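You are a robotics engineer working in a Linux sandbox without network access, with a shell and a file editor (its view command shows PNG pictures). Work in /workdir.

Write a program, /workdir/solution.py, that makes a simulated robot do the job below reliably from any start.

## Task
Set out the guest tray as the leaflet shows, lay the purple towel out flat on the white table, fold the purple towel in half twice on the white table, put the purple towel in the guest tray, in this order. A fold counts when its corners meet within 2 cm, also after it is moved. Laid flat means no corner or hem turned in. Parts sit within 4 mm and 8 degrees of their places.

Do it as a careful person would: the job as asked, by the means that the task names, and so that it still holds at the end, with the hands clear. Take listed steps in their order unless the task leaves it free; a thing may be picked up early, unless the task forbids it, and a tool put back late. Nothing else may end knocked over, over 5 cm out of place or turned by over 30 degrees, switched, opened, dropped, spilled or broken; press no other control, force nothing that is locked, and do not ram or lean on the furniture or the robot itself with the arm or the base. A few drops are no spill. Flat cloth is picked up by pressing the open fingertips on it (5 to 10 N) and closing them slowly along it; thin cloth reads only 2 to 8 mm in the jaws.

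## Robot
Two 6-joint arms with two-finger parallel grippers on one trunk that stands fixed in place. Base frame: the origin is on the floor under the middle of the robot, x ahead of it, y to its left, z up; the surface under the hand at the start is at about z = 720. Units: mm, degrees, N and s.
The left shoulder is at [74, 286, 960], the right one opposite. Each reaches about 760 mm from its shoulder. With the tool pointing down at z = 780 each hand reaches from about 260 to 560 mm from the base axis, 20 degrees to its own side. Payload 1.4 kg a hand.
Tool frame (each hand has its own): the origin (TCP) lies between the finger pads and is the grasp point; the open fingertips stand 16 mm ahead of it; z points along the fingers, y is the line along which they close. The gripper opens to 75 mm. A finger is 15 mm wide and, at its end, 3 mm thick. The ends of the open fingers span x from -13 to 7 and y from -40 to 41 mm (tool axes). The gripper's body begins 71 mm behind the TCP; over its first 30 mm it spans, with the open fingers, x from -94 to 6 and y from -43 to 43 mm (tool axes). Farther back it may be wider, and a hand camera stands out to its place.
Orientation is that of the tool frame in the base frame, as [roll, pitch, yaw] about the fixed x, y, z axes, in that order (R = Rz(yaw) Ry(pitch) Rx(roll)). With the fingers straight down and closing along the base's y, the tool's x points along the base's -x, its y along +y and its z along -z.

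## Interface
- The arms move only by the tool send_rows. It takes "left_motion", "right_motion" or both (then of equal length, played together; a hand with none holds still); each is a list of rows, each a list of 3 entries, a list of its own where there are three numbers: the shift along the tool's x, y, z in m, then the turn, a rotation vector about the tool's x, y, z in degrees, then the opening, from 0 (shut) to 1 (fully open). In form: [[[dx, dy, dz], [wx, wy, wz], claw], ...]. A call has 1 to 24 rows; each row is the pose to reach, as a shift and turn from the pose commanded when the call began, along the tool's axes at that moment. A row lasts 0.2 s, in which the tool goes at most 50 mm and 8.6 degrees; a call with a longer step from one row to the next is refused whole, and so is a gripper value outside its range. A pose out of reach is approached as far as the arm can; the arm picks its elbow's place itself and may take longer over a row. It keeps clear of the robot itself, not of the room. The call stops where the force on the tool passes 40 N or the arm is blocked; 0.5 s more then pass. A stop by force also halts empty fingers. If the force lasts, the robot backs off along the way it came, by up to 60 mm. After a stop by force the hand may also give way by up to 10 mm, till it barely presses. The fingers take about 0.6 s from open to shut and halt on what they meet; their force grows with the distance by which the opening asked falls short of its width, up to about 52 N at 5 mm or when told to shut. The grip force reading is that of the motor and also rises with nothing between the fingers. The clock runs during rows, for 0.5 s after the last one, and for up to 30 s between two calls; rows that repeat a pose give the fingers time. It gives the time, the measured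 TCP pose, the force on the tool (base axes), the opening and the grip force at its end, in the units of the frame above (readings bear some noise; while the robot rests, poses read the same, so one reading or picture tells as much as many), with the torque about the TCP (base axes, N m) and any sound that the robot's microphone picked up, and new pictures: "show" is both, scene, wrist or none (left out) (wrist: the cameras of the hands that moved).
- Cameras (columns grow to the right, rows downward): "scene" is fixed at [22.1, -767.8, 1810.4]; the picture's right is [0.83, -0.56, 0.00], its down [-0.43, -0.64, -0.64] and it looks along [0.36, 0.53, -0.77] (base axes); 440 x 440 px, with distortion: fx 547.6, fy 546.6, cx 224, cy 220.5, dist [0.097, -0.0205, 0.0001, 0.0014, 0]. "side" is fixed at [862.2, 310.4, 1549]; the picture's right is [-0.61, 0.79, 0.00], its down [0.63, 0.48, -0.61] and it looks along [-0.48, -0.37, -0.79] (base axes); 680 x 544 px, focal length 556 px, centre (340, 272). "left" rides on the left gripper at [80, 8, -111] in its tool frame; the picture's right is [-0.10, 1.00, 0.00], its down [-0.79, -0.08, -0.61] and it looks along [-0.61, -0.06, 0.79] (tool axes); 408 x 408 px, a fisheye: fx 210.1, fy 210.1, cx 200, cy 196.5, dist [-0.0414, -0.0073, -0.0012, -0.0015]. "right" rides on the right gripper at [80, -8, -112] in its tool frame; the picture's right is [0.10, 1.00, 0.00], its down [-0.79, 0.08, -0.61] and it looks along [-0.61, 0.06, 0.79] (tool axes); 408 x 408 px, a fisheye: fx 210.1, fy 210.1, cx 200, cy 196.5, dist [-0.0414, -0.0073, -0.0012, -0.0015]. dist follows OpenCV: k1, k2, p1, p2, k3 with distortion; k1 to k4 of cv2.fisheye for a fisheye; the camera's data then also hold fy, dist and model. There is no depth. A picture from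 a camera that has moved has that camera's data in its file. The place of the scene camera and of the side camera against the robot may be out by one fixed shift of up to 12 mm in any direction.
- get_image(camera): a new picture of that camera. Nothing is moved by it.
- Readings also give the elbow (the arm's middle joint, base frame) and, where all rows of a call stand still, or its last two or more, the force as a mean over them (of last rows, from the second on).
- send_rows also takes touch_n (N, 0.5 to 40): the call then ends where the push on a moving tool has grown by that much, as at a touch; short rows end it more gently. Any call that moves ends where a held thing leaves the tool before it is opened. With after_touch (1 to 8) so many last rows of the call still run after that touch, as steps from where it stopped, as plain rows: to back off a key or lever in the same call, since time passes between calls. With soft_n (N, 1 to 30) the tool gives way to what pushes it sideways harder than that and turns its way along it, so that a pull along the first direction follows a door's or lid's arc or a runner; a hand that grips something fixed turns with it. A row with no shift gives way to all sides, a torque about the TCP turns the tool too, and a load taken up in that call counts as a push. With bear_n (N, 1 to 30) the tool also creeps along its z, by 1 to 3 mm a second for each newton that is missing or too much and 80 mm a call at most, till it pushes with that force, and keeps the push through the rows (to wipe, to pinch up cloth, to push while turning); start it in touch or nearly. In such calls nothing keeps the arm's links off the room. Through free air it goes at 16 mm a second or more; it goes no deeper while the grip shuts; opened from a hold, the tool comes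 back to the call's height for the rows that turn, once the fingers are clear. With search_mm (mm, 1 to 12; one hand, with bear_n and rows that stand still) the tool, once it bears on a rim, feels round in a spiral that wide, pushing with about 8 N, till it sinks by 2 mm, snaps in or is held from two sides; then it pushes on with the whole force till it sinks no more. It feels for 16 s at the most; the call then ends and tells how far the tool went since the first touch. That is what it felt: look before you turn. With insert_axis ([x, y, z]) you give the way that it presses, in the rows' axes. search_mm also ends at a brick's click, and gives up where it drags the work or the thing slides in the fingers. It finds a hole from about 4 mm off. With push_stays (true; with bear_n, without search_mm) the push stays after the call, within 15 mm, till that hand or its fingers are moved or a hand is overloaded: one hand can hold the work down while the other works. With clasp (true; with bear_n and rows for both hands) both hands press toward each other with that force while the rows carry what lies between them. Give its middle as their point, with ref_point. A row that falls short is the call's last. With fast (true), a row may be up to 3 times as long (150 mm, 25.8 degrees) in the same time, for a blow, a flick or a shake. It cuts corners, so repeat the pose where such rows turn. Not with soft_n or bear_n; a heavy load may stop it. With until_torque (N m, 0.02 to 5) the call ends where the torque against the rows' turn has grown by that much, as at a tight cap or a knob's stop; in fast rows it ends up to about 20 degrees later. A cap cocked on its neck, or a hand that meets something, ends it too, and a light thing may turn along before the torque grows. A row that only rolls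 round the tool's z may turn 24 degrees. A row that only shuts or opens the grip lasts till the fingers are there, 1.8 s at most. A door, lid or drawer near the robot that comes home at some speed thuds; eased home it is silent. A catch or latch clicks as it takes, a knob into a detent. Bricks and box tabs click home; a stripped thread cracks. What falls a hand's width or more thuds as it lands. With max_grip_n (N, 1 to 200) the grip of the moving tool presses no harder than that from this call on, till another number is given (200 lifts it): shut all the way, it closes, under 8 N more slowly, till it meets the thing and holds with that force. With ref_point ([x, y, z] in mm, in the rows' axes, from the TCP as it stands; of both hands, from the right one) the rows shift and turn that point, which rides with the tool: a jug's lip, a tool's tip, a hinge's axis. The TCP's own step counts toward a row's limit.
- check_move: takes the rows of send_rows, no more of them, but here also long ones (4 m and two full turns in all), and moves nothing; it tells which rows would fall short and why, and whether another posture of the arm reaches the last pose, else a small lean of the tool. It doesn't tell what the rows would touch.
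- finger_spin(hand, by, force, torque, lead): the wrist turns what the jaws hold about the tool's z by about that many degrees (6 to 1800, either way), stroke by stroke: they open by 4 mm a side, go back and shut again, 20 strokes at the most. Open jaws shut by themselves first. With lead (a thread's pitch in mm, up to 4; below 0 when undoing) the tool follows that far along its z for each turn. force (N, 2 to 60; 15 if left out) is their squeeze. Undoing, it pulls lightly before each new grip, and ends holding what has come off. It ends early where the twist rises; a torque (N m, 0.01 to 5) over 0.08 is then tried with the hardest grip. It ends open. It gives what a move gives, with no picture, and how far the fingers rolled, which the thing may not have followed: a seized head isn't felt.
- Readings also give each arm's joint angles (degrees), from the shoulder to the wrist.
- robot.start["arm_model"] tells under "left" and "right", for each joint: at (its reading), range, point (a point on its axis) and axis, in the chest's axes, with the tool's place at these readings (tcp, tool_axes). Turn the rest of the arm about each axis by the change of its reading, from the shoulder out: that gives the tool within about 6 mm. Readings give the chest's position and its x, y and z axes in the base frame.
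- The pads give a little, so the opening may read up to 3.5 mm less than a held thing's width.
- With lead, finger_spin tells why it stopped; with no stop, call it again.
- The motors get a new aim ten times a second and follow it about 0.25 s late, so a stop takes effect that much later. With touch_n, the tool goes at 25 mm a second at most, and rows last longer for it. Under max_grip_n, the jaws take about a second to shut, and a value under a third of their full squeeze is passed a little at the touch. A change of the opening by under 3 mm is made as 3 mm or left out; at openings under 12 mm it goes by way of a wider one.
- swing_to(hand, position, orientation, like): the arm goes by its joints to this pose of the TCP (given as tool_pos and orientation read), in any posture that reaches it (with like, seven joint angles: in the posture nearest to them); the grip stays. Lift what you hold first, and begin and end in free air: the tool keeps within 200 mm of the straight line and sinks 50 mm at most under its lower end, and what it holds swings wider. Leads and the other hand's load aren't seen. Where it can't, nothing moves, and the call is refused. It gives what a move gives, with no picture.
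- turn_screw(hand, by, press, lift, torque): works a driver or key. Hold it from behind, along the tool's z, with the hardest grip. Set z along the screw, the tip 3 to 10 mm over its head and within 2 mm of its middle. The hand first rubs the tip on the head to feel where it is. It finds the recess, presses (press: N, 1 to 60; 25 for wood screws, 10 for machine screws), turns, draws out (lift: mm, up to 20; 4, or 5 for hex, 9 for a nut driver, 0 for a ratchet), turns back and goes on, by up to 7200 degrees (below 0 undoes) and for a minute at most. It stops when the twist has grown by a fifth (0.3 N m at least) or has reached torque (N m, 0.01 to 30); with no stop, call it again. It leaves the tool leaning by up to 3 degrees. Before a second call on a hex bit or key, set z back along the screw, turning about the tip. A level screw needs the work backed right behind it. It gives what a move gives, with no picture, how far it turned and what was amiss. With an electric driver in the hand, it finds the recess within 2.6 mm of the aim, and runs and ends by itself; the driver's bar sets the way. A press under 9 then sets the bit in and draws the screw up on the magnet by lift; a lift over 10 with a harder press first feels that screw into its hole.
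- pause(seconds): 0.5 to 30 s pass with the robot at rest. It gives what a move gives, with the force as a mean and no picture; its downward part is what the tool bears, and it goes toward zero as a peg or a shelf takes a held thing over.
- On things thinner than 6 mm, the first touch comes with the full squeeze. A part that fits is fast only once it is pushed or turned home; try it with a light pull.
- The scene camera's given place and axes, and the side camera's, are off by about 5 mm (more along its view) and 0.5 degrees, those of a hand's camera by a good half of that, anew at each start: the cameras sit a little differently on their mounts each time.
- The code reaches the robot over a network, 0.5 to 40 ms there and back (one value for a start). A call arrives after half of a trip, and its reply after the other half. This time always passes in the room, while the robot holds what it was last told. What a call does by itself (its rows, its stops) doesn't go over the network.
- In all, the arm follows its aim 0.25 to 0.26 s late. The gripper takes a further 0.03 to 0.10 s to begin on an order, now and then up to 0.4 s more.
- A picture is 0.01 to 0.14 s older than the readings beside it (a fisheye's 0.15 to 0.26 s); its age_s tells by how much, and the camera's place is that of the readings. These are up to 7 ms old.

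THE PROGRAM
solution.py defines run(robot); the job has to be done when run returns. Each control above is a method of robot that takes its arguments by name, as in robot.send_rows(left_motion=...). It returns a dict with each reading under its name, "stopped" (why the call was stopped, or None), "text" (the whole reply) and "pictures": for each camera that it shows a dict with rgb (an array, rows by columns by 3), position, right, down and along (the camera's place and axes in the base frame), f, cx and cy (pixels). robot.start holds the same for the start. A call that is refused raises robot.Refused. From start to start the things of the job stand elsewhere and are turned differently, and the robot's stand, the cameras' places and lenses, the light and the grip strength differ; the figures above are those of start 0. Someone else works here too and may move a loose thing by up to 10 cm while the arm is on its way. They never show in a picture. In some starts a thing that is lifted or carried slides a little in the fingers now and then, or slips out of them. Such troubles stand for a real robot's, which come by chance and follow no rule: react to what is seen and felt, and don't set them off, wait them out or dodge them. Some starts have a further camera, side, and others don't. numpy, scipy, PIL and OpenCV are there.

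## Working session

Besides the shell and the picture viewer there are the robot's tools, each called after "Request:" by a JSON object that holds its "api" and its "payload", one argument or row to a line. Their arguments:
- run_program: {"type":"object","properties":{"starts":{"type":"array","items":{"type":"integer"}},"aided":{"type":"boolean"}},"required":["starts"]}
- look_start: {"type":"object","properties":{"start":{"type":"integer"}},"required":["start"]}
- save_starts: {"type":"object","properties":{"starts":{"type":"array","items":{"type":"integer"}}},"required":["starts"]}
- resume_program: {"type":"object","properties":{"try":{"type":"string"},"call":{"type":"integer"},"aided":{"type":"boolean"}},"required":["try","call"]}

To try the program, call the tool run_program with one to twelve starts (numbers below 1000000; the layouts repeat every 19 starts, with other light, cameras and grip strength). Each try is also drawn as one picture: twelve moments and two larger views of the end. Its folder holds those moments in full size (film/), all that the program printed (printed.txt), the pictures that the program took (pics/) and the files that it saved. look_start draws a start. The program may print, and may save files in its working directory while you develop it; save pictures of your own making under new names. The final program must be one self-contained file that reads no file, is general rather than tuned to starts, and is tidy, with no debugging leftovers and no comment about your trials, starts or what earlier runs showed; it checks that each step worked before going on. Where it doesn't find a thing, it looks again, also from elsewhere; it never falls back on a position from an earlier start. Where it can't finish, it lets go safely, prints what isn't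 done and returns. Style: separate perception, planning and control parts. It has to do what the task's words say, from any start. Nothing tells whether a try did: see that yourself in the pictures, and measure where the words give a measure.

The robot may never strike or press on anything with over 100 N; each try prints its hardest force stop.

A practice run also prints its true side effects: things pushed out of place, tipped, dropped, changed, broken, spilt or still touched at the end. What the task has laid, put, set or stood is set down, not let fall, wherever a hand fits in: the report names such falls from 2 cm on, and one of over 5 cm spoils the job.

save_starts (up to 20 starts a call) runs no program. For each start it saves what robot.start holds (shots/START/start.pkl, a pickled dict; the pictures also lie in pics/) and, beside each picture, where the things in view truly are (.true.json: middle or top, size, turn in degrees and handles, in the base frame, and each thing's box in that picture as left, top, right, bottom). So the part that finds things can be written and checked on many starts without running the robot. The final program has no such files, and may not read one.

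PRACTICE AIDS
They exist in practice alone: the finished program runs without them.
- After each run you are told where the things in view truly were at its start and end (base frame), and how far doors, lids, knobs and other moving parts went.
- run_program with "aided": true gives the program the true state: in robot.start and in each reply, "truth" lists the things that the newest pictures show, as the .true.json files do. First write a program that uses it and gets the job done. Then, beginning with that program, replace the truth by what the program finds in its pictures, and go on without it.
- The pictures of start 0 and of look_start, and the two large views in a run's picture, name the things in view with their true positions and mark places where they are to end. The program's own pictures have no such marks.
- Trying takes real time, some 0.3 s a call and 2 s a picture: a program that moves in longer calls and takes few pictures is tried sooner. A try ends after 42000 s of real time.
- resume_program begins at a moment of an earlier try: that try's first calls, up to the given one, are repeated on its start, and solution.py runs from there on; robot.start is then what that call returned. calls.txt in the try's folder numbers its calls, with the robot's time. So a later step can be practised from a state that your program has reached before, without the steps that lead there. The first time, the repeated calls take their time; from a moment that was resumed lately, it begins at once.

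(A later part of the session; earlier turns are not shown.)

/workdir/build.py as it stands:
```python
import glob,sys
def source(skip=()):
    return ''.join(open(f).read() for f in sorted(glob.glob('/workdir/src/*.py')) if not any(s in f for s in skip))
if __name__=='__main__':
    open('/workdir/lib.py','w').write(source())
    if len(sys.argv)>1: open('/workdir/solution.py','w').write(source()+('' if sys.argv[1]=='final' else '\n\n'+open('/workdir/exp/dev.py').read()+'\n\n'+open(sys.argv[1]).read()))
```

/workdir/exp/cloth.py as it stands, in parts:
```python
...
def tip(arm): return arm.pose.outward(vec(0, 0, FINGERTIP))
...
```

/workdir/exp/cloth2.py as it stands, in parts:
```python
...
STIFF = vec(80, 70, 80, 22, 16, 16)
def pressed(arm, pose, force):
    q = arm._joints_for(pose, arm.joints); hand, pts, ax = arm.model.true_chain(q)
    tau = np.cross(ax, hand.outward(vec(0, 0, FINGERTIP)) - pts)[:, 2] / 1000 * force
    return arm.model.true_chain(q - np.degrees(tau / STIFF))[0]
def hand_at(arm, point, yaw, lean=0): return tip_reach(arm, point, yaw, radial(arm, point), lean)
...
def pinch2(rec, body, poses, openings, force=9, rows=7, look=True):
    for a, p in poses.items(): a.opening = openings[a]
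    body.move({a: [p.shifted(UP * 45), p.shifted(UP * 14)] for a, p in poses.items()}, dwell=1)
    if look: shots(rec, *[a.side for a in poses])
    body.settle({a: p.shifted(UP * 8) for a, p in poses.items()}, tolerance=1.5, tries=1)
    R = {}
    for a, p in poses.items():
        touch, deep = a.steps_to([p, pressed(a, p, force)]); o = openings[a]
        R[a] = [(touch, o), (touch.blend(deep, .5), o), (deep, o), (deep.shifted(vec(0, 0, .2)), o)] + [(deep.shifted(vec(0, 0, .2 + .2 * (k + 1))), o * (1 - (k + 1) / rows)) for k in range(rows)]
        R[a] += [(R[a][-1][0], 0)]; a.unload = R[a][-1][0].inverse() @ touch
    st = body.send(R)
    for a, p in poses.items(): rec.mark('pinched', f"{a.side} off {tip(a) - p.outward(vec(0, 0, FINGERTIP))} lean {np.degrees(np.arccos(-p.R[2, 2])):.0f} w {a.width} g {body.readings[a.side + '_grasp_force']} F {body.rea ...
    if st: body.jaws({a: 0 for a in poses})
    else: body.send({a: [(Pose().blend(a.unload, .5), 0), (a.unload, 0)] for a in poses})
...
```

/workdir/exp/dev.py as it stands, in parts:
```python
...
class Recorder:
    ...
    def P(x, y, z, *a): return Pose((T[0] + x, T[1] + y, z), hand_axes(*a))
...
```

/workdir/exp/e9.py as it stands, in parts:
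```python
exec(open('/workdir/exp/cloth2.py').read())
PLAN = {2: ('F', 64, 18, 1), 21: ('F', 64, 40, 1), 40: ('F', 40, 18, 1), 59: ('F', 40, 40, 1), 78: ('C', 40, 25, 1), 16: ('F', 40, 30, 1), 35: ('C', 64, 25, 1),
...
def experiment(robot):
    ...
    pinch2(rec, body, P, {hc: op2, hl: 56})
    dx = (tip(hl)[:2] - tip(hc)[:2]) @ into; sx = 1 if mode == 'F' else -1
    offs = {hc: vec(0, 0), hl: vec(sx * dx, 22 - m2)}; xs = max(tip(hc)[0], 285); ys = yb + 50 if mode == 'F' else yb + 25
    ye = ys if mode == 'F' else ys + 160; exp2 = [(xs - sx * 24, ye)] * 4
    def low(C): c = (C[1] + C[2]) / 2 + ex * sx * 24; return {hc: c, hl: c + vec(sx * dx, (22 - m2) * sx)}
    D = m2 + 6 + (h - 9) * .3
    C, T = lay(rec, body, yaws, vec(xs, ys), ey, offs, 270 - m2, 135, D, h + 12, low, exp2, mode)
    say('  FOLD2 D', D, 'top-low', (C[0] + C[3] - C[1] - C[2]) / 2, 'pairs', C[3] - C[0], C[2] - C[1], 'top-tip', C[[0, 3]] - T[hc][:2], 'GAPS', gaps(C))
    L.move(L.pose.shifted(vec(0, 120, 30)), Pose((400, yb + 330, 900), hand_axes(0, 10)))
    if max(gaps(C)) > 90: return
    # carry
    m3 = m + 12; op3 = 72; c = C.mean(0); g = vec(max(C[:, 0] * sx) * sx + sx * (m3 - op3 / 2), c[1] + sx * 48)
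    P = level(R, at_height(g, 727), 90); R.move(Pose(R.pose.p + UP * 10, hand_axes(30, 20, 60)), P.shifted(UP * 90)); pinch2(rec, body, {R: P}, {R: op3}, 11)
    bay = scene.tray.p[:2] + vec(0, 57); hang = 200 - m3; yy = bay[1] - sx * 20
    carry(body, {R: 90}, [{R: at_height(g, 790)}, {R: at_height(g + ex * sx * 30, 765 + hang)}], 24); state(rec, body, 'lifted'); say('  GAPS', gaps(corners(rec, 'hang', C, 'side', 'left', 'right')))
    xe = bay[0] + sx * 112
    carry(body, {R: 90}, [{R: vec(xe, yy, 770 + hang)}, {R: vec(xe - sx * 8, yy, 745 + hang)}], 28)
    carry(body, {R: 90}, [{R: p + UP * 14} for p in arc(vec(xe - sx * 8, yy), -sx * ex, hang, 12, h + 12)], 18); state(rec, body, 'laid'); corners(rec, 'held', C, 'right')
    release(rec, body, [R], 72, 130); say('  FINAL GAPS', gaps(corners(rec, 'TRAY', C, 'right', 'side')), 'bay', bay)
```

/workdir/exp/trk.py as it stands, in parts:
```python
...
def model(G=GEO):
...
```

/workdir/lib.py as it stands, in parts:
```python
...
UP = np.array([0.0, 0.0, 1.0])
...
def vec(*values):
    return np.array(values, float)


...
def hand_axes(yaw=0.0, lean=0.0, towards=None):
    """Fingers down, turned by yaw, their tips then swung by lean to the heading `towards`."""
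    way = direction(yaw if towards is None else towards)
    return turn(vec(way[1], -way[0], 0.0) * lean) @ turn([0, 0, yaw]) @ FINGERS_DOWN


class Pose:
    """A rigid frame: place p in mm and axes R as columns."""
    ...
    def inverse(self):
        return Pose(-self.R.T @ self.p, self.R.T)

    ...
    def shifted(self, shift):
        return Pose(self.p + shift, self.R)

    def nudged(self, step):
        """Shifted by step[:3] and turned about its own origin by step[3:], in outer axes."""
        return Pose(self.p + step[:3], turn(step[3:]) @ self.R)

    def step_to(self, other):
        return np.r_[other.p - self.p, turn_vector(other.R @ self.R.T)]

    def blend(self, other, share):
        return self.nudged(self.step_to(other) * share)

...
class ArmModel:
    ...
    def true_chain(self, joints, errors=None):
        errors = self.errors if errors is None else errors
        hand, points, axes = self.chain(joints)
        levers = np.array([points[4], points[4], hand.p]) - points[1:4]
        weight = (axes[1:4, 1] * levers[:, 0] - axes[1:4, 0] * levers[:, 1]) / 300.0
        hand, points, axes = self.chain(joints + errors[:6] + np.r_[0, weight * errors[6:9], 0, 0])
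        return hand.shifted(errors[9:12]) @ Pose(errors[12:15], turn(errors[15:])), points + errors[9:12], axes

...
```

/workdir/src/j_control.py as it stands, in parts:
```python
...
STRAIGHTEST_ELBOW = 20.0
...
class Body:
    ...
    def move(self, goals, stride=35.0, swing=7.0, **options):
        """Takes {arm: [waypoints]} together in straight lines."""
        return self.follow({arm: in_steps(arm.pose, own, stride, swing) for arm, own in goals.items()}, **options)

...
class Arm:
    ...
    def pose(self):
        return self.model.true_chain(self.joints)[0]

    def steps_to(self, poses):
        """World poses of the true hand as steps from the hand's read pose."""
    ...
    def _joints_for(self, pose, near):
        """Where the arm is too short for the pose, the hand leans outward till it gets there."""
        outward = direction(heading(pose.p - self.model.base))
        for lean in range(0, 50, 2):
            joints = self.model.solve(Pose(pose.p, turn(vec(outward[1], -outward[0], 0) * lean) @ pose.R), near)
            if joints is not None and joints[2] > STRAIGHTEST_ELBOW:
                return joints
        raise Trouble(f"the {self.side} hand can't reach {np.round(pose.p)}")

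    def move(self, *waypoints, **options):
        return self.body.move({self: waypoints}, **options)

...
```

```bash
cd /workdir; python - <<'E'
import re
s=open('src/j_control.py').read()
s=s.replace("if joints is not None and joints[2] > STRAIGHTEST_ELBOW:","if joints is not None and joints[2] > STRAIGHTEST_ELBOW and joints[3] < self.model.limits[3, 1] - 3.0:")
open('src/j_control.py','w').write(s)
s=open('exp/cloth2.py').read()
s=s.replace("    return arm.model.true_chain(q - np.degrees(tau / STIFF))[0]","""    step = pose.step_to(arm.model.true_chain(q - np.degrees(tau / STIFF))[0]); step[:2] *= .7; step[3:] *= .7; step[2] = min(step[2], -10)
    return step""")
s=s.replace("touch, deep = a.steps_to([p, pressed(a, p, force)]); o = openings[a]","touch = a.steps_to([p])[0]; st = pressed(a, p, force); deep = touch @ (p.inverse() @ p.nudged(st)); o = openings[a]")
s=s.replace("R[a] = [(touch, o), (touch.blend(deep, .5), o), (deep, o),","R[a] = [(touch, o), (touch.blend(deep, .33), o), (touch.blend(deep, .67), o), (deep, o),")
open('exp/cloth2.py','w').write(s)
s=open('exp/e9.py').read()
a=s.index("    L.move(L.pose.shifted(vec(0, 120, 30))");b=s[a:]
b=b.replace("    L.move(L.pose.shifted(vec(0, 120, 30)), Pose((400, yb + 330, 900), hand_axes(0, 10)))\n","    if mode == 'C' and yb >= 0: R.move(park); R = L\n    else: L.move(hand_at(L, tip(L) + vec(0, 120, 20), yaws[L]), Pose((400, yb + 330, 900), hand_axes(0, 10)))\n")
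b=b.replace("R.move(Pose(R.pose.p + UP * 10, hand_axes(30, 20, 60)), P.shifted(UP * 90))","R.move(hand_at(R, tip(R) + UP * 10, 30), P.shifted(UP * 70))")
open('exp/e9.py','w').write(s[:a]+b)
E
python build.py exp/e9.py; python dry.py 2 21 40 59 78 16 35 97 3 22 9 7 2>&1 | grep  "=====\|LIMIT\|Trace\|FINAL\|fail" | cut -c1-270
```

```text
===== 2
  FINAL GAPS [0, 0, 0, 0, 0, 0] bay [ 355. -105.]
===== 21
  FINAL GAPS [0, 0, 0, 0, 0, 0] bay [ 355. -105.]
===== 40
   LIMIT left [  -2.   65.  176. -101.   63.   96.] [270. 191. 748.]
   LIMIT left [   1.   90.  176. -131.   63.  101.] [252. 182. 746.]
   LIMIT left [   7.  111.  173. -155.   66.  108.] [234. 173. 746.]
   LIMIT left [   7.  111.  173. -155.   66.  108.] [234. 173. 747.]
   LIMIT left [   7.  111.  173. -155.   66.  108.] [234. 173. 747.]
   LIMIT left [   7.  111.  173. -155.   66.  108.] [234. 173. 747.]
   LIMIT left [   7.  111.  173. -155.   66.  108.] [234. 173. 747.]
   LIMIT left [   7.  111.  173. -156.   66.  108.] [234. 173. 748.]
   LIMIT left [   7.  112.  179. -163.   66.  108.] [233. 173. 773.]
   LIMIT left [   7.  119.  184. -175.   66.  108.] [232. 173. 798.]
   LIMIT left [   7.  158.  191. -220.   66.  108.] [232. 173. 824.]
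Traceback (most recent call last):   File "/workdir/solution.py", line 780, in run   File "/workdir/solution.py", line 805, in experiment   File "<string>", line 37, in release   File "/workdir/solution.py", line 585, in move   File "/workdir/solution.py", line 579, in 
failed, see out.txt
===== 59
   LIMIT left [ -3.  35. 175. -64.  64.  91.] [284. 200. 766.]
   LIMIT left [ -2.  54. 179. -93.  63.  96.] [269. 191. 766.]
   LIMIT left [   1.   85.  180. -130.   63.  101.] [252. 182. 767.]
   LIMIT left [   7.  112.  178. -161.   66.  108.] [233. 173. 768.]
   LIMIT left [   7.  112.  178. -161.   66.  108.] [233. 173. 769.]
   LIMIT left [   7.  112.  178. -161.   66.  108.] [233. 173. 769.]
   LIMIT left [   7.  112.  178. -161.   66.  108.] [233. 173. 769.]
   LIMIT left [   7.  112.  178. -162.   66.  108.] [233. 173. 769.]
   LIMIT left [   7.  112.  178. -162.   66.  108.] [233. 173. 770.]
   LIMIT left [   7.  117.  184. -173.   66.  108.] [232. 173. 795.]
   LIMIT left [   7.  147.  190. -208.   66.  108.] [231. 173. 821.]
   LIMIT left [   5.  202.  192. -268.   63.  108.] [233. 173. 842.]
   LIMIT left [   7.  284.  189. -342.   66.  108.] [228. 174. 860.]
   LIMIT left [   7.  284.  189. -342.   66.  108.] [228. 174. 860.]
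   LIMIT left [   7.  284.  189. -342.   66.  108.] [228. 174. 860.]
   LIMIT left [   1.  298.  184. -342.   64.  101.] [225. 187. 856.]
   LIMIT left [  -3.  307.  179. -339.   65.   94.] [224. 200. 852.]
   LIMIT left [  -6.  315.  174. -335.   68.   89.] [222. 213. 847.]
   LIMIT left [  -8.  322.  170. -331.   71.   86.] [221. 226. 843.]
   LIMIT left [  -9.  328.  166. -328.   76.   83.] [220. 240. 839.]
   LIMIT left [  -9.  334.  162. -325.   80.   82.] [218. 253. 834.]
   LIMIT left [  -9.  340.  158. -322.   85.   81.] [217. 266. 830.]
   LIMIT left [  -9.  346.  154. -320.   90.   81.] [216. 280. 826.]
   LIMIT left [  -9.  351.  157. -328.   90.   81.] [217. 280. 804.]
   LIMIT left [  -9.  357.  159. -336.   90.   81.] [217. 280. 782.]
   LIMIT left [  -9.  368.  161. -349.   90.   81.] [219. 280. 752.]
   LIMIT left [  -9.  368.  161. -349.   90.   81.] [219. 280. 752.]
   LIMIT left [  -9.  368.  161. -349.   90.   81.] [219. 280. 752.]
   LIMIT left [  -9.  368.  161. -349.   90.   81.] [219. 280. 752.]
   LIMIT left [  -9.  368.  161. -349.   90.   81.] [219. 280. 752.]
   LIMIT left [  -9.  368.  161. -349.   90.   81.] [219. 280. 752.]
   LIMIT left [  -9.  368.  161. -349.   90.   81.] [219. 280. 752.]
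   LIMIT left [  -9.  368.  161. -349.   90.   81.] [219. 280. 752.]
   LIMIT left [  -9.  370.  161. -351.   90.   81.] [219. 280. 747.]
   LIMIT left [  -9.  370.  161. -351.   90.   81.] [219. 280. 747.]
   LIMIT left [  -9.  373.  162. -355.   90.   81.] [220. 280. 739.]
   LIMIT left [  -9.  374.  162. -356.   90.   81.] [218. 281. 735.]
   LIMIT left [  -9.  375.  162. -357.   91.   81.] [216. 282. 732.]
   LIMIT left [  -9.  376.  162. -358.   91.   81.] [214. 282. 729.]
   LIMIT left [  -9.  377.  162. -358.   91.   81.] [214. 282. 729.]
   LIMIT left [  -9.  377.  162. -358.   91.   81.] [214. 282. 728.]
   LIMIT left [  -9.  377.  162. -358.   91.   81.] [214. 282. 728.]
   LIMIT left [  -9.  377.  162. -358.   91.   81.] [214. 282. 728.]
   LIMIT left [  -9.  377.  162. -358.   91.   81.] [214. 282. 728.]
   LIMIT left [  -9.  377.  162. -358.   91.   81.] [214. 282. 728.]
   LIMIT left [  -9.  377.  162. -358.   91.   81.] [214. 282. 727.]
   LIMIT left [  -9.  377.  162. -358.   91.   81.] [214. 282. 727.]
   LIMIT left [  -9.  377.  162. -358.   91.   81.] [214. 282. 727.]
   LIMIT left [  -9.  375.  162. -357.   90.   81.] [217. 281. 733.]
   LIMIT left [  -9.  373.  162. -355.   90.   81.] [220. 280. 739.]
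   LIMIT left [  -9.  364.  161. -344.   90.   81.] [218. 280. 763.]
   LIMIT left [  -9.  356.  159. -334.   90.   81.] [217. 280. 787.]
   LIMIT left [  -9.  346.  158. -326.   89.   81.] [218. 280. 813.]
   LIMIT left [ -10.  338.  156. -319.   88.   80.] [219. 280. 840.]
   LIMIT left [ -11.  332.  153. -312.   88.   79.] [221. 280. 866.]
   LIMIT left [ -12.  327.  149. -306.   87.   79.] [223. 280. 893.]
   LIMIT left [ -13.  323.  145. -301.   86.   78.] [225. 280. 920.]
   LIMIT left [ -14.  321.  140. -296.   84.   77.] [228. 280. 947.]
   LIMIT left [ -15.  319.  135. -293.   83.   76.] [230. 280. 975.]
   LIMIT left [ -16.  319.  130. -289.   82.   76.] [ 232.  281. 1003.]
   LIMIT left [ -17.  318.  125. -286.   80.   75.] [ 234.  281. 1030.]
   LIMIT left [ -19.  319.  119. -283.   79.   74.] [ 237.  281. 1058.]
   LIMIT left [ -20.  320.  113. -281.   77.   73.] [ 239.  281. 1086.]
   LIMIT left [ -21.  321.  107. -278.   75.   73.] [ 241.  281. 1114.]
   LIMIT left [ -16.  326.  105. -279.   80.   76.] [ 254.  281. 1105.]
   LIMIT left [ -13.  331.  104. -278.   83.   79.] [ 268.  281. 1095.]
   LIMIT left [ -10.  337.  101. -277.   85.   81.] [ 282.  281. 1086.]
   LIMIT left [  -8.  342.  100. -278.   86.   82.] [ 297.  281. 1073.]
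   LIMIT left [  -7.  348.   98. -278.   88.   83.] [ 313.  280. 1059.]
   LIMIT left [  -6.  354.   96. -277.   89.   84.] [ 328.  280. 1046.]
   LIMIT left [  -6.  358.   96. -280.   89.   84.] [ 344.  280. 1029.]
   LIMIT left [  -5.  362.   96. -283.   89.   85.] [ 361.  280. 1013.]
   LIMIT left [  -5.  366.   95. -286.   89.   85.] [377. 280. 997.]
   LIMIT left [  -4.  370.   94. -288.   89.   86.] [393. 280. 981.]
   LIMIT left [  -4.  375.   92. -289.   90.   86.] [410. 280. 965.]
   LIMIT left [  -4.  379.   89. -290.   90.   86.] [427. 280. 949.]
   LIMIT left [  -4.  384.   86. -291.   90.   86.] [443. 280. 933.]
   LIMIT left [  -4.  390.   82. -291.   90.   86.] [460. 280. 917.]
   LIMIT left [  -4.  387.   87. -294.   90.   86.] [446. 280. 912.]
   LIMIT left [  -4.  384.   93. -296.   90.   86.] [432. 280. 906.]
   LIMIT left [  -4.  381.   98. -299.   90.   86.] [418. 280. 901.]
   LIMIT left [  -4.  379.  102. -301.   90.   86.] [405. 280. 894.]
   LIMIT left [  -4.  377.  107. -304.   90.   86.] [392. 280. 886.]
   LIMIT left [  -4.  375.  112. -306.   90.   86.] [379. 280. 878.]
   LIMIT left [  -5.  373.  116. -309.   90.   85.] [368. 280. 868.]
   LIMIT left [  -5.  372.  120. -312.   90.   85.] [357. 280. 858.]
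   LIMIT left [  -5.  371.  124. -315.   90.   85.] [346. 280. 848.]
   LIMIT left [  -5.  371.  128. -319.   90.   85.] [335. 280. 833.]
   LIMIT left [  -5.  371.  132. -323.   90.   85.] [323. 280. 817.]
   LIMIT left [  -5.  372.  134. -325.   90.   85.] [320. 280. 810.]
   LIMIT left [  -5.  372.  135. -328.   90.   85.] [316. 280. 803.]
   LIMIT left [  -6.  373.  137. -330.   90.   84.] [313. 280. 796.]
   LIMIT left [  -6.  374.  138. -332.   90.   84.] [310. 280. 786.]
   LIMIT left [  -6.  375.  140. -335.   90.   84.] [307. 280. 777.]
   LIMIT left [  -6.  375.  140. -335.   90.   84.] [307. 280. 778.]
   LIMIT left [  -6.  375.  140. -335.   90.   84.] [307. 280. 778.]
   LIMIT left [  -6.  375.  140. -335.   90.   84.] [307. 280. 778.]
   LIMIT left [  -6.  375.  140. -335.   90.   84.] [307. 280. 778.]
   LIMIT left [  -6.  375.  140. -335.   90.   84.] [307. 280. 779.]
   LIMIT left [  -6.  370.  138. -328.   90.   84.] [306. 280. 803.]
   LIMIT left [  -6.  366.  136. -321.   90.   84.] [305. 280. 828.]
   LIMIT left [  -6.  363.  133. -315.   90.   84.] [305. 280. 852.]
   LIMIT left [  -6.  360.  129. -309.   90.   84.] [305. 280. 876.]
   LIMIT left [  -6.  360.  129. -309.   90.   84.] [305. 280. 876.]
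   LIMIT left [  -6.  360.  129. -309.   90.   84.] [305. 280. 876.]
   LIMIT left [  -5.  363.  126. -309.   90.   78.] [314. 280. 875.]
   LIMIT left [  -5.  366.  123. -309.   90.   71.] [323. 280. 873.]
   LIMIT left [  -4.  369.  120. -309.   90.   65.] [333. 280. 871.]
   LIMIT left [  -4.  372.  117. -309.   90.   59.] [342. 280. 869.]
   LIMIT left [  -3.  375.  114. -309.   90.   52.] [352. 280. 867.]
   LIMIT left [  -2.  378.  110. -308.   90.   46.] [361. 280. 865.]
   LIMIT left [  -2.  381.  107. -308.   90.   40.] [371. 281. 863.]
   LIMIT left [  -1.  384.  104. -307.   90.   34.] [380. 281. 861.]
   LIMIT left [  -0.  386.  100. -306.   90.   27.] [390. 281. 859.]
   LIMIT left [   1.  389.   97. -306.   90.   21.] [399. 281. 857.]
   LIMIT left [   1.  391.   94. -305.   90.   15.] [409. 281. 855.]
   LIMIT left [   2.  394.   90. -304.   90.    9.] [419. 281. 853.]
   LIMIT left [   3.  396.   87. -303.   90.    3.] [428. 281. 851.]
   LIMIT left [   4.  396.   87. -303.   90.   -3.] [428. 274. 850.]
   LIMIT left [   6.  396.   87. -303.   90.   -8.] [428. 266. 848.]
   LIMIT left [   8.  396.   87. -304.   90.  -13.] [428. 259. 847.]
   LIMIT left [  10.  396.   88. -304.   90.  -18.] [428. 251. 846.]
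   LIMIT left [  11.  396.   88. -304.   90.  -23.] [428. 244. 845.]
   LIMIT left [  13.  396.   88. -305.   90.  -29.] [429. 237. 844.]
   LIMIT left [  15.  396.   89. -305.   90.  -34.] [429. 229. 842.]
   LIMIT left [  16.  396.   89. -305.   90.  -39.] [429. 222. 841.]
   LIMIT left [  18.  396.   90. -306.   90.  -45.] [429. 214. 840.]
   LIMIT left [  19.  396.   91. -306.   90.  -50.] [429. 207. 838.]
   LIMIT left [  21.  395.   91. -307.   90.  -55.] [429. 199. 837.]
   LIMIT left [  22.  395.   92. -307.   90.  -61.] [429. 192. 836.]
   LIMIT left [  23.  395.   93. -308.   90.  -67.] [429. 184. 835.]
   LIMIT left [  27.  398.   88. -306.   90.  -63.] [429. 152. 835.]
   LIMIT left [  31.  401.   82. -303.   90.  -59.] [430. 120. 836.]
   LIMIT left [  35.  405.   75. -300.   90.  -55.] [430.  87. 837.]
   LIMIT left [  38.  410.   66. -296.   90.  -52.] [430.  55. 837.]
   LIMIT left [  38.  411.   68. -300.   90.  -52.] [431.  54. 815.]
   LIMIT left [  38.  413.   70. -304.   90.  -52.] [431.  54. 793.]
   LIMIT left [  38.  416.   72. -308.   90.  -52.] [432.  54. 762.]
   LIMIT left [  38.  416.   72. -308.   90.  -52.] [432.  54. 762.]
   LIMIT left [  38.  417.   72. -309.   90.  -52.] [432.  54. 756.]
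   LIMIT left [  38.  417.   72. -309.   90.  -52.] [432.  54. 756.]
   LIMIT left [  38.  418.   72. -310.   90.  -52.] [432.  54. 748.]
   LIMIT left [  38.  419.   72. -311.   90.  -52.] [428.  56. 739.]
   LIMIT left [  38.  420.   73. -311.   89.  -52.] [424.  58. 729.]
   LIMIT left [  38.  421.   73. -312.   89.  -52.] [421.  60. 720.]
   LIMIT left [  38.  421.   73. -312.   89.  -52.] [421.  60. 720.]
   LIMIT left [  38.  421.   73. -312.   89.  -52.] [421.  60. 720.]
   LIMIT left [  38.  421.   73. -312.   89.  -52.] [421.  60. 719.]
   LIMIT left [  38.  421.   73. -312.   89.  -52.] [421.  60. 719.]
   LIMIT left [  38.  421.   73. -312.   89.  -52.] [421.  60. 719.]
   LIMIT left [  38.  421.   73. -312.   89.  -52.] [421.  60. 719.]
   LIMIT left [  38.  421.   73. -312.   89.  -52.] [421.  60. 719.]
   LIMIT left [  38.  421.   73. -312.   89.  -52.] [421.  60. 718.]
   LIMIT left [  38.  421.   73. -312.   89.  -52.] [421.  60. 718.]
   LIMIT left [  38.  420.   73. -311.   90.  -52.] [426.  57. 733.]
   LIMIT left [  38.  418.   72. -310.   90.  -52.] [432.  54. 748.]
   LIMIT left [  38.  415.   71. -307.   90.  -52.] [431.  54. 773.]
   LIMIT left [  38.  413.   70. -303.   90.  -52.] [431.  54. 798.]
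   LIMIT left [  38.  410.   69. -301.   90.  -52.] [431.  50. 824.]
   LIMIT left [  39.  407.   68. -299.   90.  -51.] [431.  47. 850.]
   LIMIT left [  39.  405.   66. -296.   90.  -51.] [431.  43. 876.]
   LIMIT left [  40.  403.   63. -293.   90.  -51.] [432.  39. 902.]
   LIMIT left [  40.  401.   60. -290.   91.  -50.] [432.  35. 929.]
   LIMIT left [  40.  401.   55. -286.   91.  -50.] [433.  31. 955.]
   LIMIT left [  41.  401.   48. -282.   91.  -49.] [433.  26. 982.]
   LIMIT left [  39.  402.   49. -281.   91.  -51.] [434.  39. 972.]
   LIMIT left [  38.  402.   51. -280.   90.  -52.] [434.  52. 962.]
   LIMIT left [  37.  403.   52. -279.   90.  -53.] [435.  65. 952.]
   LIMIT left [  35.  402.   58. -282.   90.  -55.] [435.  80. 937.]
   LIMIT left [  34.  401.   63. -285.   90.  -56.] [435.  94. 922.]
   LIMIT left [  32.  400.   67. -287.   90.  -58.] [435. 109. 908.]
   LIMIT left [  30.  399.   73. -292.   90.  -60.] [435. 124. 891.]
   LIMIT left [  29.  397.   79. -296.   90.  -61.] [435. 139. 875.]
   LIMIT left [  27.  397.   84. -301.   90.  -63.] [435. 154. 858.]
   LIMIT left [  25.  397.   88. -305.   90.  -65.] [435. 168. 842.]
   LIMIT left [  26.  398.   86. -304.   90.  -64.] [435. 158. 840.]
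   LIMIT left [  28.  399.   85. -304.   90.  -62.] [435. 147. 837.]
   LIMIT left [  29.  400.   84. -304.   90.  -61.] [436. 137. 834.]
   LIMIT left [  30.  402.   82. -304.   90.  -60.] [436. 127. 830.]
   LIMIT left [  32.  405.   80. -304.   90.  -58.] [436. 111. 820.]
   LIMIT left [  33.  407.   78. -305.   90.  -57.] [436.  99. 809.]
   LIMIT left [  34.  408.   77. -306.   90.  -56.] [437.  93. 802.]
   LIMIT left [  34.  409.   77. -307.   90.  -56.] [437.  90. 795.]
   LIMIT left [  34.  409.   77. -306.   90.  -56.] [437.  90. 795.]
   LIMIT left [  34.  409.   77. -306.   90.  -56.] [437.  90. 796.]
   LIMIT left [  34.  409.   77. -306.   90.  -56.] [437.  90. 796.]
   LIMIT left [  34.  409.   77. -306.   90.  -56.] [437.  90. 796.]
   LIMIT left [  34.  409.   77. -306.   90.  -56.] [437.  90. 797.]
   LIMIT left [  34.  407.   75. -302.   90.  -56.] [436.  90. 821.]
   LIMIT left [  34.  405.   72. -298.   90.  -56.] [436.  90. 846.]
   LIMIT left [  34.  404.   69. -293.   90.  -56.] [436.  90. 871.]
   LIMIT left [  34.  403.   64. -288.   90.  -56.] [435.  90. 896.]
   LIMIT left [  34.  403.   64. -288.   90.  -56.] [435.  90. 896.]
   LIMIT left [  34.  403.   64. -288.   90.  -56.] [435.  90. 896.]
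   LIMIT left [  31.  399.   71. -290.   90.  -59.] [435. 120. 900.]
   LIMIT left [  27.  395.   76. -291.   90.  -63.] [435. 150. 904.]
   LIMIT left [  24.  392.   80. -292.   90.  -66.] [434. 180. 909.]
   LIMIT left [  20.  389.   83. -292.   90.  -70.] [434. 210. 913.]
   LIMIT left [  18.  388.   85. -294.   90.  -65.] [431. 219. 912.]
   LIMIT left [  17.  387.   86. -295.   89.  -60.] [428. 228. 911.]
< truncated lines 220-290 >
.... 280. 891.]
   LIMIT left [  -8.  341.  136. -296.   90.   82.] [236. 280. 912.]
   LIMIT left [  -8.  341.  131. -292.   90.   82.] [239. 280. 933.]
   LIMIT left [  -7.  344.  132. -295.   90.   83.] [252. 280. 921.]
   LIMIT left [  -7.  348.  132. -299.   90.   83.] [265. 280. 909.]
   LIMIT left [  -6.  352.  131. -303.   90.   84.] [277. 280. 897.]
   LIMIT left [  -6.  356.  131. -306.   90.   84.] [290. 280. 885.]
   LIMIT left [  -6.  360.  129. -308.   90.   84.] [306. 280. 878.]
   LIMIT left [  -5.  364.  126. -310.   90.   85.] [322. 280. 871.]
   LIMIT left [  -5.  368.  123. -311.   90.   85.] [338. 280. 864.]
   LIMIT left [  -5.  372.  121. -313.   90.   85.] [352. 280. 855.]
   LIMIT left [  -5.  375.  119. -314.   90.   85.] [366. 280. 845.]
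   LIMIT left [  -4.  379.  117. -316.   90.   86.] [379. 280. 836.]
   LIMIT left [  -4.  382.  115. -317.   90.   86.] [389. 280. 826.]
   LIMIT left [  -4.  385.  113. -318.   90.   86.] [399. 280. 816.]
   LIMIT left [  -4.  388.  111. -320.   90.   86.] [408. 280. 806.]
   LIMIT left [  -4.  390.  111. -321.   90.   86.] [413. 280. 799.]
   LIMIT left [  -4.  391.  110. -321.   90.   86.] [418. 280. 791.]
   LIMIT left [  -4.  393.  109. -322.   90.   86.] [423. 280. 784.]
   LIMIT left [  -4.  395.  108. -323.   90.   86.] [427. 281. 775.]
   LIMIT left [  -4.  397.  107. -325.   90.   86.] [432. 281. 766.]
   LIMIT left [  -4.  397.  107. -325.   90.   86.] [432. 281. 766.]
   LIMIT left [  -4.  397.  107. -325.   90.   86.] [432. 281. 766.]
   LIMIT left [  -4.  397.  107. -324.   90.   86.] [432. 281. 767.]
   LIMIT left [  -4.  397.  107. -324.   90.   86.] [432. 281. 767.]
   LIMIT left [  -4.  397.  107. -324.   90.   86.] [432. 281. 767.]
   LIMIT left [  -4.  394.  106. -320.   90.   86.] [431. 280. 792.]
   LIMIT left [  -4.  391.  104. -315.   90.   86.] [430. 280. 816.]
   LIMIT left [  -4.  388.  102. -310.   90.   86.] [430. 280. 841.]
   LIMIT left [  -4.  386.   99. -305.   90.   86.] [429. 280. 866.]
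   LIMIT left [  -4.  386.   99. -305.   90.   86.] [429. 280. 866.]
   LIMIT left [  -4.  386.   99. -305.   90.   86.] [429. 280. 866.]
   LIMIT left [  -4.  387.   97. -305.   90.   79.] [432. 280. 865.]
   LIMIT left [  -3.  389.   95. -304.   90.   73.] [434. 280. 864.]
   LIMIT left [  -3.  390.   93. -303.   90.   66.] [436. 280. 863.]
   LIMIT left [  -3.  392.   91. -303.   90.   59.] [438. 280. 862.]
   LIMIT left [  -2.  393.   89. -302.   90.   53.] [440. 281. 861.]
   LIMIT left [  -2.  395.   87. -302.   90.   47.] [442. 281. 860.]
   LIMIT left [  -1.  396.   85. -301.   90.   40.] [444. 281. 859.]
   LIMIT left [  -1.  397.   83. -300.   90.   34.] [446. 281. 858.]
   LIMIT left [  -0.  399.   81. -300.   90.   28.] [448. 281. 856.]
   LIMIT left [   0.  400.   80. -299.   90.   21.] [450. 281. 855.]
   LIMIT left [   1.  400.   78. -299.   90.   15.] [452. 281. 854.]
   LIMIT left [   2.  401.   77. -299.   90.    9.] [455. 281. 853.]
   LIMIT left [   2.  402.   76. -299.   90.    2.] [457. 281. 852.]
   LIMIT left [   6.  403.   76. -299.   90.    9.] [457. 254. 848.]
   LIMIT left [   9.  404.   76. -299.   90.   16.] [457. 228. 844.]
   LIMIT left [  12.  405.   74. -299.   90.   23.] [457. 201. 840.]
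   LIMIT left [  15.  406.   73. -299.   90.   30.] [457. 175. 837.]
   LIMIT left [  18.  408.   69. -297.   90.   33.] [458. 142. 837.]
   LIMIT left [  22.  411.   63. -295.   90.   37.] [458. 110. 838.]
   LIMIT left [  26.  415.   55. -291.   90.   41.] [458.  77. 838.]
   LIMIT left [  29.  421.   45. -286.   90.   44.] [459.  45. 839.]
   LIMIT left [  29.  422.   48. -290.   90.   44.] [459.  45. 817.]
   LIMIT left [  29.  423.   51. -294.   90.   44.] [460.  44. 794.]
   LIMIT left [  29.  426.   53. -299.   90.   44.] [460.  44. 763.]
   LIMIT left [  29.  426.   53. -299.   90.   44.] [460.  44. 763.]
   LIMIT left [  29.  426.   53. -300.   90.   44.] [460.  44. 757.]
   LIMIT left [  29.  426.   53. -300.   90.   44.] [460.  44. 757.]
   LIMIT left [  29.  427.   54. -301.   90.   44.] [460.  44. 749.]
   LIMIT left [  29.  428.   54. -302.   90.   44.] [457.  47. 739.]
   LIMIT left [  29.  429.   55. -302.   90.   44.] [454.  49. 728.]
   LIMIT left [  29.  430.   55. -303.   91.   44.] [450.  52. 718.]
   LIMIT left [  29.  430.   55. -303.   91.   44.] [450.  52. 717.]
   LIMIT left [  29.  430.   55. -303.   91.   44.] [450.  52. 717.]
   LIMIT left [  29.  430.   55. -303.   91.   44.] [450.  52. 717.]
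   LIMIT left [  29.  430.   55. -303.   91.   44.] [450.  52. 717.]
   LIMIT left [  29.  430.   55. -303.   91.   44.] [450.  52. 717.]
   LIMIT left [  29.  430.   55. -303.   91.   44.] [450.  52. 716.]
   LIMIT left [  29.  430.   55. -303.   91.   44.] [450.  52. 716.]
   LIMIT left [  29.  430.   55. -303.   91.   44.] [450.  52. 716.]
   LIMIT left [  29.  430.   55. -303.   91.   44.] [450.  52. 716.]
   LIMIT left [  29.  429.   54. -302.   90.   44.] [455.  48. 733.]
   LIMIT left [  29.  427.   54. -301.   90.   44.] [460.  44. 749.]
   LIMIT left [  29.  425.   53. -299.   90.   44.] [460.  44. 766.]
   LIMIT left [  29.  424.   52. -296.   90.   44.] [460.  44. 783.]
   LIMIT left [  29.  423.   50. -294.   90.   44.] [460.  45. 799.]
   LIMIT left [  29.  423.   47. -290.   90.   44.] [459.  40. 813.]
   LIMIT left [  30.  423.   43. -287.   90.   45.] [459.  36. 827.]
   LIMIT left [  30.  424.   38. -283.   90.   45.] [459.  31. 841.]
   LIMIT left [  31.  426.   31. -278.   90.   46.] [459.  27. 855.]
   LIMIT left [  30.  423.   39. -283.   90.   45.] [459.  36. 846.]
   LIMIT left [  29.  421.   45. -287.   90.   44.] [459.  45. 837.]
   LIMIT left [  28.  419.   50. -290.   90.   43.] [459.  55. 828.]
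   LIMIT left [  27.  418.   55. -293.   90.   42.] [459.  68. 824.]
   LIMIT left [  25.  416.   59. -295.   90.   40.] [459.  81. 820.]
   LIMIT left [  24.  415.   62. -297.   90.   39.] [459.  92. 814.]
   LIMIT left [  23.  414.   65. -299.   90.   38.] [459. 103. 808.]
   LIMIT left [  22.  414.   67. -301.   90.   37.] [459. 110. 802.]
   LIMIT left [  21.  414.   69. -302.   90.   36.] [459. 118. 796.]
   LIMIT left [  21.  414.   70. -303.   90.   36.] [459. 122. 792.]
   LIMIT left [  20.  414.   70. -304.   90.   35.] [459. 125. 788.]
   LIMIT left [  20.  414.   72. -306.   90.   35.] [459. 130. 781.]
   LIMIT left [  20.  414.   72. -306.   90.   35.] [459. 130. 781.]
   LIMIT left [  20.  414.   71. -306.   90.   35.] [459. 130. 781.]
   LIMIT left [  20.  414.   71. -306.   90.   35.] [459. 130. 782.]
   LIMIT left [  20.  414.   71. -306.   90.   35.] [459. 130. 782.]
   LIMIT left [  20.  414.   71. -306.   90.   35.] [459. 130. 782.]
   LIMIT left [  20.  412.   70. -302.   90.   35.] [458. 130. 807.]
   LIMIT left [  20.  410.   67. -297.   90.   35.] [458. 130. 832.]
   LIMIT left [  20.  408.   64. -293.   90.   35.] [458. 130. 857.]
   LIMIT left [  20.  408.   60. -288.   90.   35.] [457. 130. 882.]
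   LIMIT left [  20.  408.   60. -288.   90.   35.] [457. 130. 882.]
   LIMIT left [  20.  408.   60. -288.   90.   35.] [457. 130. 882.]
   LIMIT left [  19.  407.   60. -287.   90.   39.] [457. 130. 885.]
   LIMIT left [  19.  406.   61. -287.   90.   44.] [457. 130. 888.]
   LIMIT left [  19.  405.   62. -287.   90.   49.] [457. 130. 891.]
   LIMIT left [  18.  404.   65. -290.   90.   55.] [458. 131. 883.]
   LIMIT left [  18.  404.   68. -292.   90.   61.] [459. 132. 875.]
   LIMIT left [  17.  403.   71. -295.   90.   67.] [460. 133. 867.]
   LIMIT left [  17.  402.   74. -297.   90.   74.] [461. 134. 859.]
   LIMIT left [  17.  402.   77. -299.   90.   80.] [462. 135. 851.]
   LIMIT left [  16.  401.   80. -301.   90.   86.] [463. 136. 843.]
   LIMIT left [  16.  401.   83. -304.   90.   93.] [464. 137. 835.]
   LIMIT left [  16.  400.   85. -306.   90.   99.] [465. 138. 827.]
   LIMIT left [  16.  400.   87. -308.   90.  106.] [466. 139. 819.]
   LIMIT left [  16.  403.   89. -312.   90.  106.] [467. 138. 794.]
   LIMIT left [  16.  406.   91. -317.   90.  106.] [467. 138. 763.]
   LIMIT left [  16.  406.   91. -317.   90.  106.] [467. 138. 763.]
   LIMIT left [  16.  407.   91. -318.   90.  106.] [467. 138. 758.]
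   LIMIT left [  16.  407.   91. -318.   90.  106.] [467. 138. 758.]
   LIMIT left [  16.  408.   91. -320.   90.  106.] [468. 138. 750.]
   LIMIT left [  16.  409.   92. -320.   90.  106.] [462. 141. 739.]
   LIMIT left [  16.  411.   92. -321.   91.  106.] [455. 144. 727.]
   LIMIT left [  16.  412.   92. -321.   91.  106.] [449. 147. 716.]
   LIMIT left [  16.  412.   92. -321.   91.  106.] [449. 147. 716.]
   LIMIT left [  16.  412.   92. -321.   91.  106.] [449. 147. 716.]
   LIMIT left [  16.  412.   92. -321.   91.  106.] [449. 147. 715.]
   LIMIT left [  16.  412.   92. -321.   91.  106.] [449. 147. 715.]
   LIMIT left [  16.  412.   92. -321.   91.  106.] [449. 147. 715.]
   LIMIT left [  16.  412.   92. -321.   91.  106.] [449. 147. 715.]
   LIMIT left [  16.  412.   92. -321.   91.  106.] [449. 147. 715.]
   LIMIT left [  16.  412.   92. -321.   91.  106.] [449. 147. 714.]
   LIMIT left [  16.  412.   92. -321.   91.  106.] [449. 147. 714.]
   LIMIT left [  16.  410.   92. -320.   91.  106.] [459. 142. 732.]
   LIMIT left [  16.  408.   91. -320.   90.  106.] [468. 138. 750.]
   LIMIT left [  16.  406.   90. -316.   90.  106.] [467. 138. 770.]
   LIMIT left [  16.  403.   89. -313.   90.  106.] [467. 138. 791.]
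   LIMIT left [  16.  401.   88. -309.   90.  106.] [466. 139. 812.]
   LIMIT left [  16.  398.   88. -306.   90.  106.] [461. 139. 832.]
   LIMIT left [  16.  395.   88. -303.   90.  106.] [455. 139. 852.]
   LIMIT left [  17.  393.   87. -300.   90.  107.] [450. 139. 872.]
   LIMIT left [  17.  391.   85. -296.   90.  107.] [445. 139. 892.]
   LIMIT left [  17.  389.   84. -293.   90.  107.] [440. 139. 912.]
   LIMIT left [  17.  387.   82. -289.   90.  107.] [434. 139. 932.]
   LIMIT left [  19.  381.   91. -296.   87.  109.] [416. 120. 932.]
   LIMIT left [  22.  376.   99. -303.   83.  112.] [398. 101. 931.]
   LIMIT left [  24.  372.  107. -310.   81.  115.] [380.  82. 931.]
   LIMIT left [  27.  367.  114. -318.   78.  119.] [362.  63. 930.]
   LIMIT left [  31.  363.  121. -326.   77.  123.] [344.  44. 930.]
   LIMIT left [  35.  360.  128. -334.   76.  128.] [326.  25. 930.]
   LIMIT left [  39.  357.  134. -343.   76.  133.] [308.   6. 930.]
   LIMIT left [  44.  356.  139. -353.   77.  138.] [290. -13. 930.]
   LIMIT left [  49.  356.  144. -363.   79.  143.] [272. -32. 931.]
   LIMIT left [  55.  357.  148. -374.   83.  148.] [254. -51. 932.]
   LIMIT left [  60.  360.  151. -385.   87.  152.] [236. -70. 934.]
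   LIMIT left [  59.  367.  152. -393.   86.  151.] [244. -71. 910.]
   LIMIT left [  58.  370.  151. -396.   86.  150.] [256. -71. 901.]
   LIMIT left [  56.  373.  150. -398.   86.  148.] [268. -72. 892.]
   LIMIT left [  55.  375.  149. -399.   86.  147.] [280. -72. 888.]
   LIMIT left [  53.  378.  147. -400.   86.  145.] [291. -72. 883.]
   LIMIT left [  52.  380.  146. -401.   86.  144.] [303. -73. 878.]
   LIMIT left [  51.  382.  144. -402.   86.  143.] [315. -73. 872.]
   LIMIT left [  50.  385.  143. -402.   86.  142.] [327. -73. 865.]
   LIMIT left [  48.  387.  141. -403.   86.  140.] [339. -74. 858.]
   LIMIT left [  47.  390.  139. -404.   86.  139.] [349. -74. 850.]
   LIMIT left [  46.  393.  137. -405.   86.  138.] [360. -74. 842.]
   LIMIT left [  46.  395.  136. -406.   86.  138.] [370. -75. 834.]
   LIMIT left [  45.  398.  133. -407.   86.  137.] [380. -75. 823.]
   LIMIT left [  44.  402.  131. -408.   86.  136.] [391. -76. 812.]
   LIMIT left [  43.  404.  130. -409.   86.  135.] [397. -76. 803.]
   LIMIT left [  43.  406.  128. -410.   86.  135.] [403. -76. 794.]
   LIMIT left [  43.  406.  128. -410.   86.  135.] [403. -76. 794.]
   LIMIT left [  43.  406.  128. -410.   86.  135.] [403. -76. 794.]
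   LIMIT left [  43.  406.  128. -410.   86.  135.] [403. -76. 795.]
   LIMIT left [  43.  406.  128. -410.   86.  135.] [403. -76. 795.]
   LIMIT left [  43.  406.  128. -410.   86.  135.] [403. -76. 795.]
   LIMIT left [  43.  401.  129. -405.   86.  135.] [402. -75. 820.]
   LIMIT left [  43.  396.  130. -401.   86.  135.] [402. -75. 840.]
   LIMIT left [  43.  392.  130. -397.   86.  135.] [401. -74. 860.]
   LIMIT left [  43.  387.  130. -392.   86.  135.] [401. -74. 881.]
   LIMIT left [  43.  383.  129. -388.   86.  135.] [400. -74. 901.]
   LIMIT left [  43.  380.  128. -383.   86.  135.] [400. -73. 921.]
   LIMIT left [  43.  380.  128. -383.   86.  135.] [400. -73. 921.]
   LIMIT left [  43.  380.  128. -383.   86.  135.] [400. -73. 921.]
  FINAL GAPS [0, 0, 0, 0, 0, 0] bay [ 355. -105.]
===== 16
  FINAL GAPS [0, 0, 0, 0, 0, 0] bay [355.  -5.]
===== 35
   LIMIT left [ 26. -17. 154.   9.  71. 122.] [286.  91. 904.]
   LIMIT left [ 33. -19. 160.  -2.  74. 129.] [269.  70. 904.]
   LIMIT left [ 41. -19. 166. -14.  78. 136.] [251.  49. 905.]
   LIMIT left [ 49. -15. 171. -29.  84. 143.] [234.  28. 907.]
   LIMIT left [ 48.  -2. 172. -44.  84. 141.] [242.  27. 884.]
   LIMIT left [ 47.   3. 171. -48.  83. 140.] [253.  27. 877.]
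   LIMIT left [ 45.   8. 170. -53.  84. 139.] [263.  26. 869.]
   LIMIT left [ 43.  12. 168. -54.  84. 137.] [278.  26. 863.]
   LIMIT left [ 42.  15. 165. -56.  84. 135.] [293.  25. 858.]
   LIMIT left [ 40.  20. 163. -57.  84. 133.] [309.  25. 850.]
   LIMIT left [ 39.  23. 160. -59.  84. 132.] [324.  24. 842.]
   LIMIT left [ 37.  27. 158. -60.  84. 130.] [337.  24. 833.]
   LIMIT left [ 36.  31. 155. -61.  84. 129.] [350.  24. 823.]
   LIMIT left [ 36.  34. 153. -63.  84. 129.] [359.  23. 814.]
   LIMIT left [ 35.  37. 151. -64.  84. 128.] [368.  23. 806.]
   LIMIT left [ 34.  42. 149. -66.  84. 127.] [379.  22. 792.]
   LIMIT left [ 34.  42. 149. -66.  84. 127.] [379.  22. 792.]
   LIMIT left [ 34.  42. 149. -66.  84. 127.] [379.  22. 792.]
   LIMIT left [ 34.  42. 149. -65.  84. 127.] [379.  22. 792.]
   LIMIT left [ 34.  42. 149. -65.  84. 127.] [379.  22. 793.]
   LIMIT left [ 34.  41. 149. -65.  84. 127.] [379.  22. 793.]
   LIMIT left [ 34.  34. 150. -59.  84. 127.] [378.  23. 817.]
   LIMIT left [ 34.  27. 151. -53.  84. 127.] [377.  24. 838.]
   LIMIT left [ 34.  21. 151. -47.  84. 127.] [376.  24. 858.]
   LIMIT left [ 34.  15. 150. -40.  84. 127.] [376.  25. 878.]
   LIMIT left [ 34.  10. 150. -34.  84. 127.] [375.  25. 898.]
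   LIMIT left [ 34.   5. 148. -27.  84. 127.] [375.  25. 918.]
   LIMIT left [ 34.   5. 148. -27.  84. 127.] [375.  25. 918.]
   LIMIT left [ 34.   5. 148. -27.  84. 127.] [375.  25. 918.]
  FINAL GAPS [0, 0, 0, 0, 0, 0] bay [355.  -5.]
===== 97
  FINAL GAPS [0, 0, 0, 0, 0, 0] bay [ 355. -105.]
===== 3
  FINAL GAPS [0, 0, 0, 0, 0, 0] bay [ 355. -205.]
===== 22
  FINAL GAPS [0, 0, 0, 0, 0, 0] bay [ 355. -205.]
===== 9
  FINAL GAPS [0, 0, 0, 0, 0, 0] bay [455.  -5.]
===== 7
  FINAL GAPS [0, 0, 0, 0, 0, 0] bay [355.  -5.]
```

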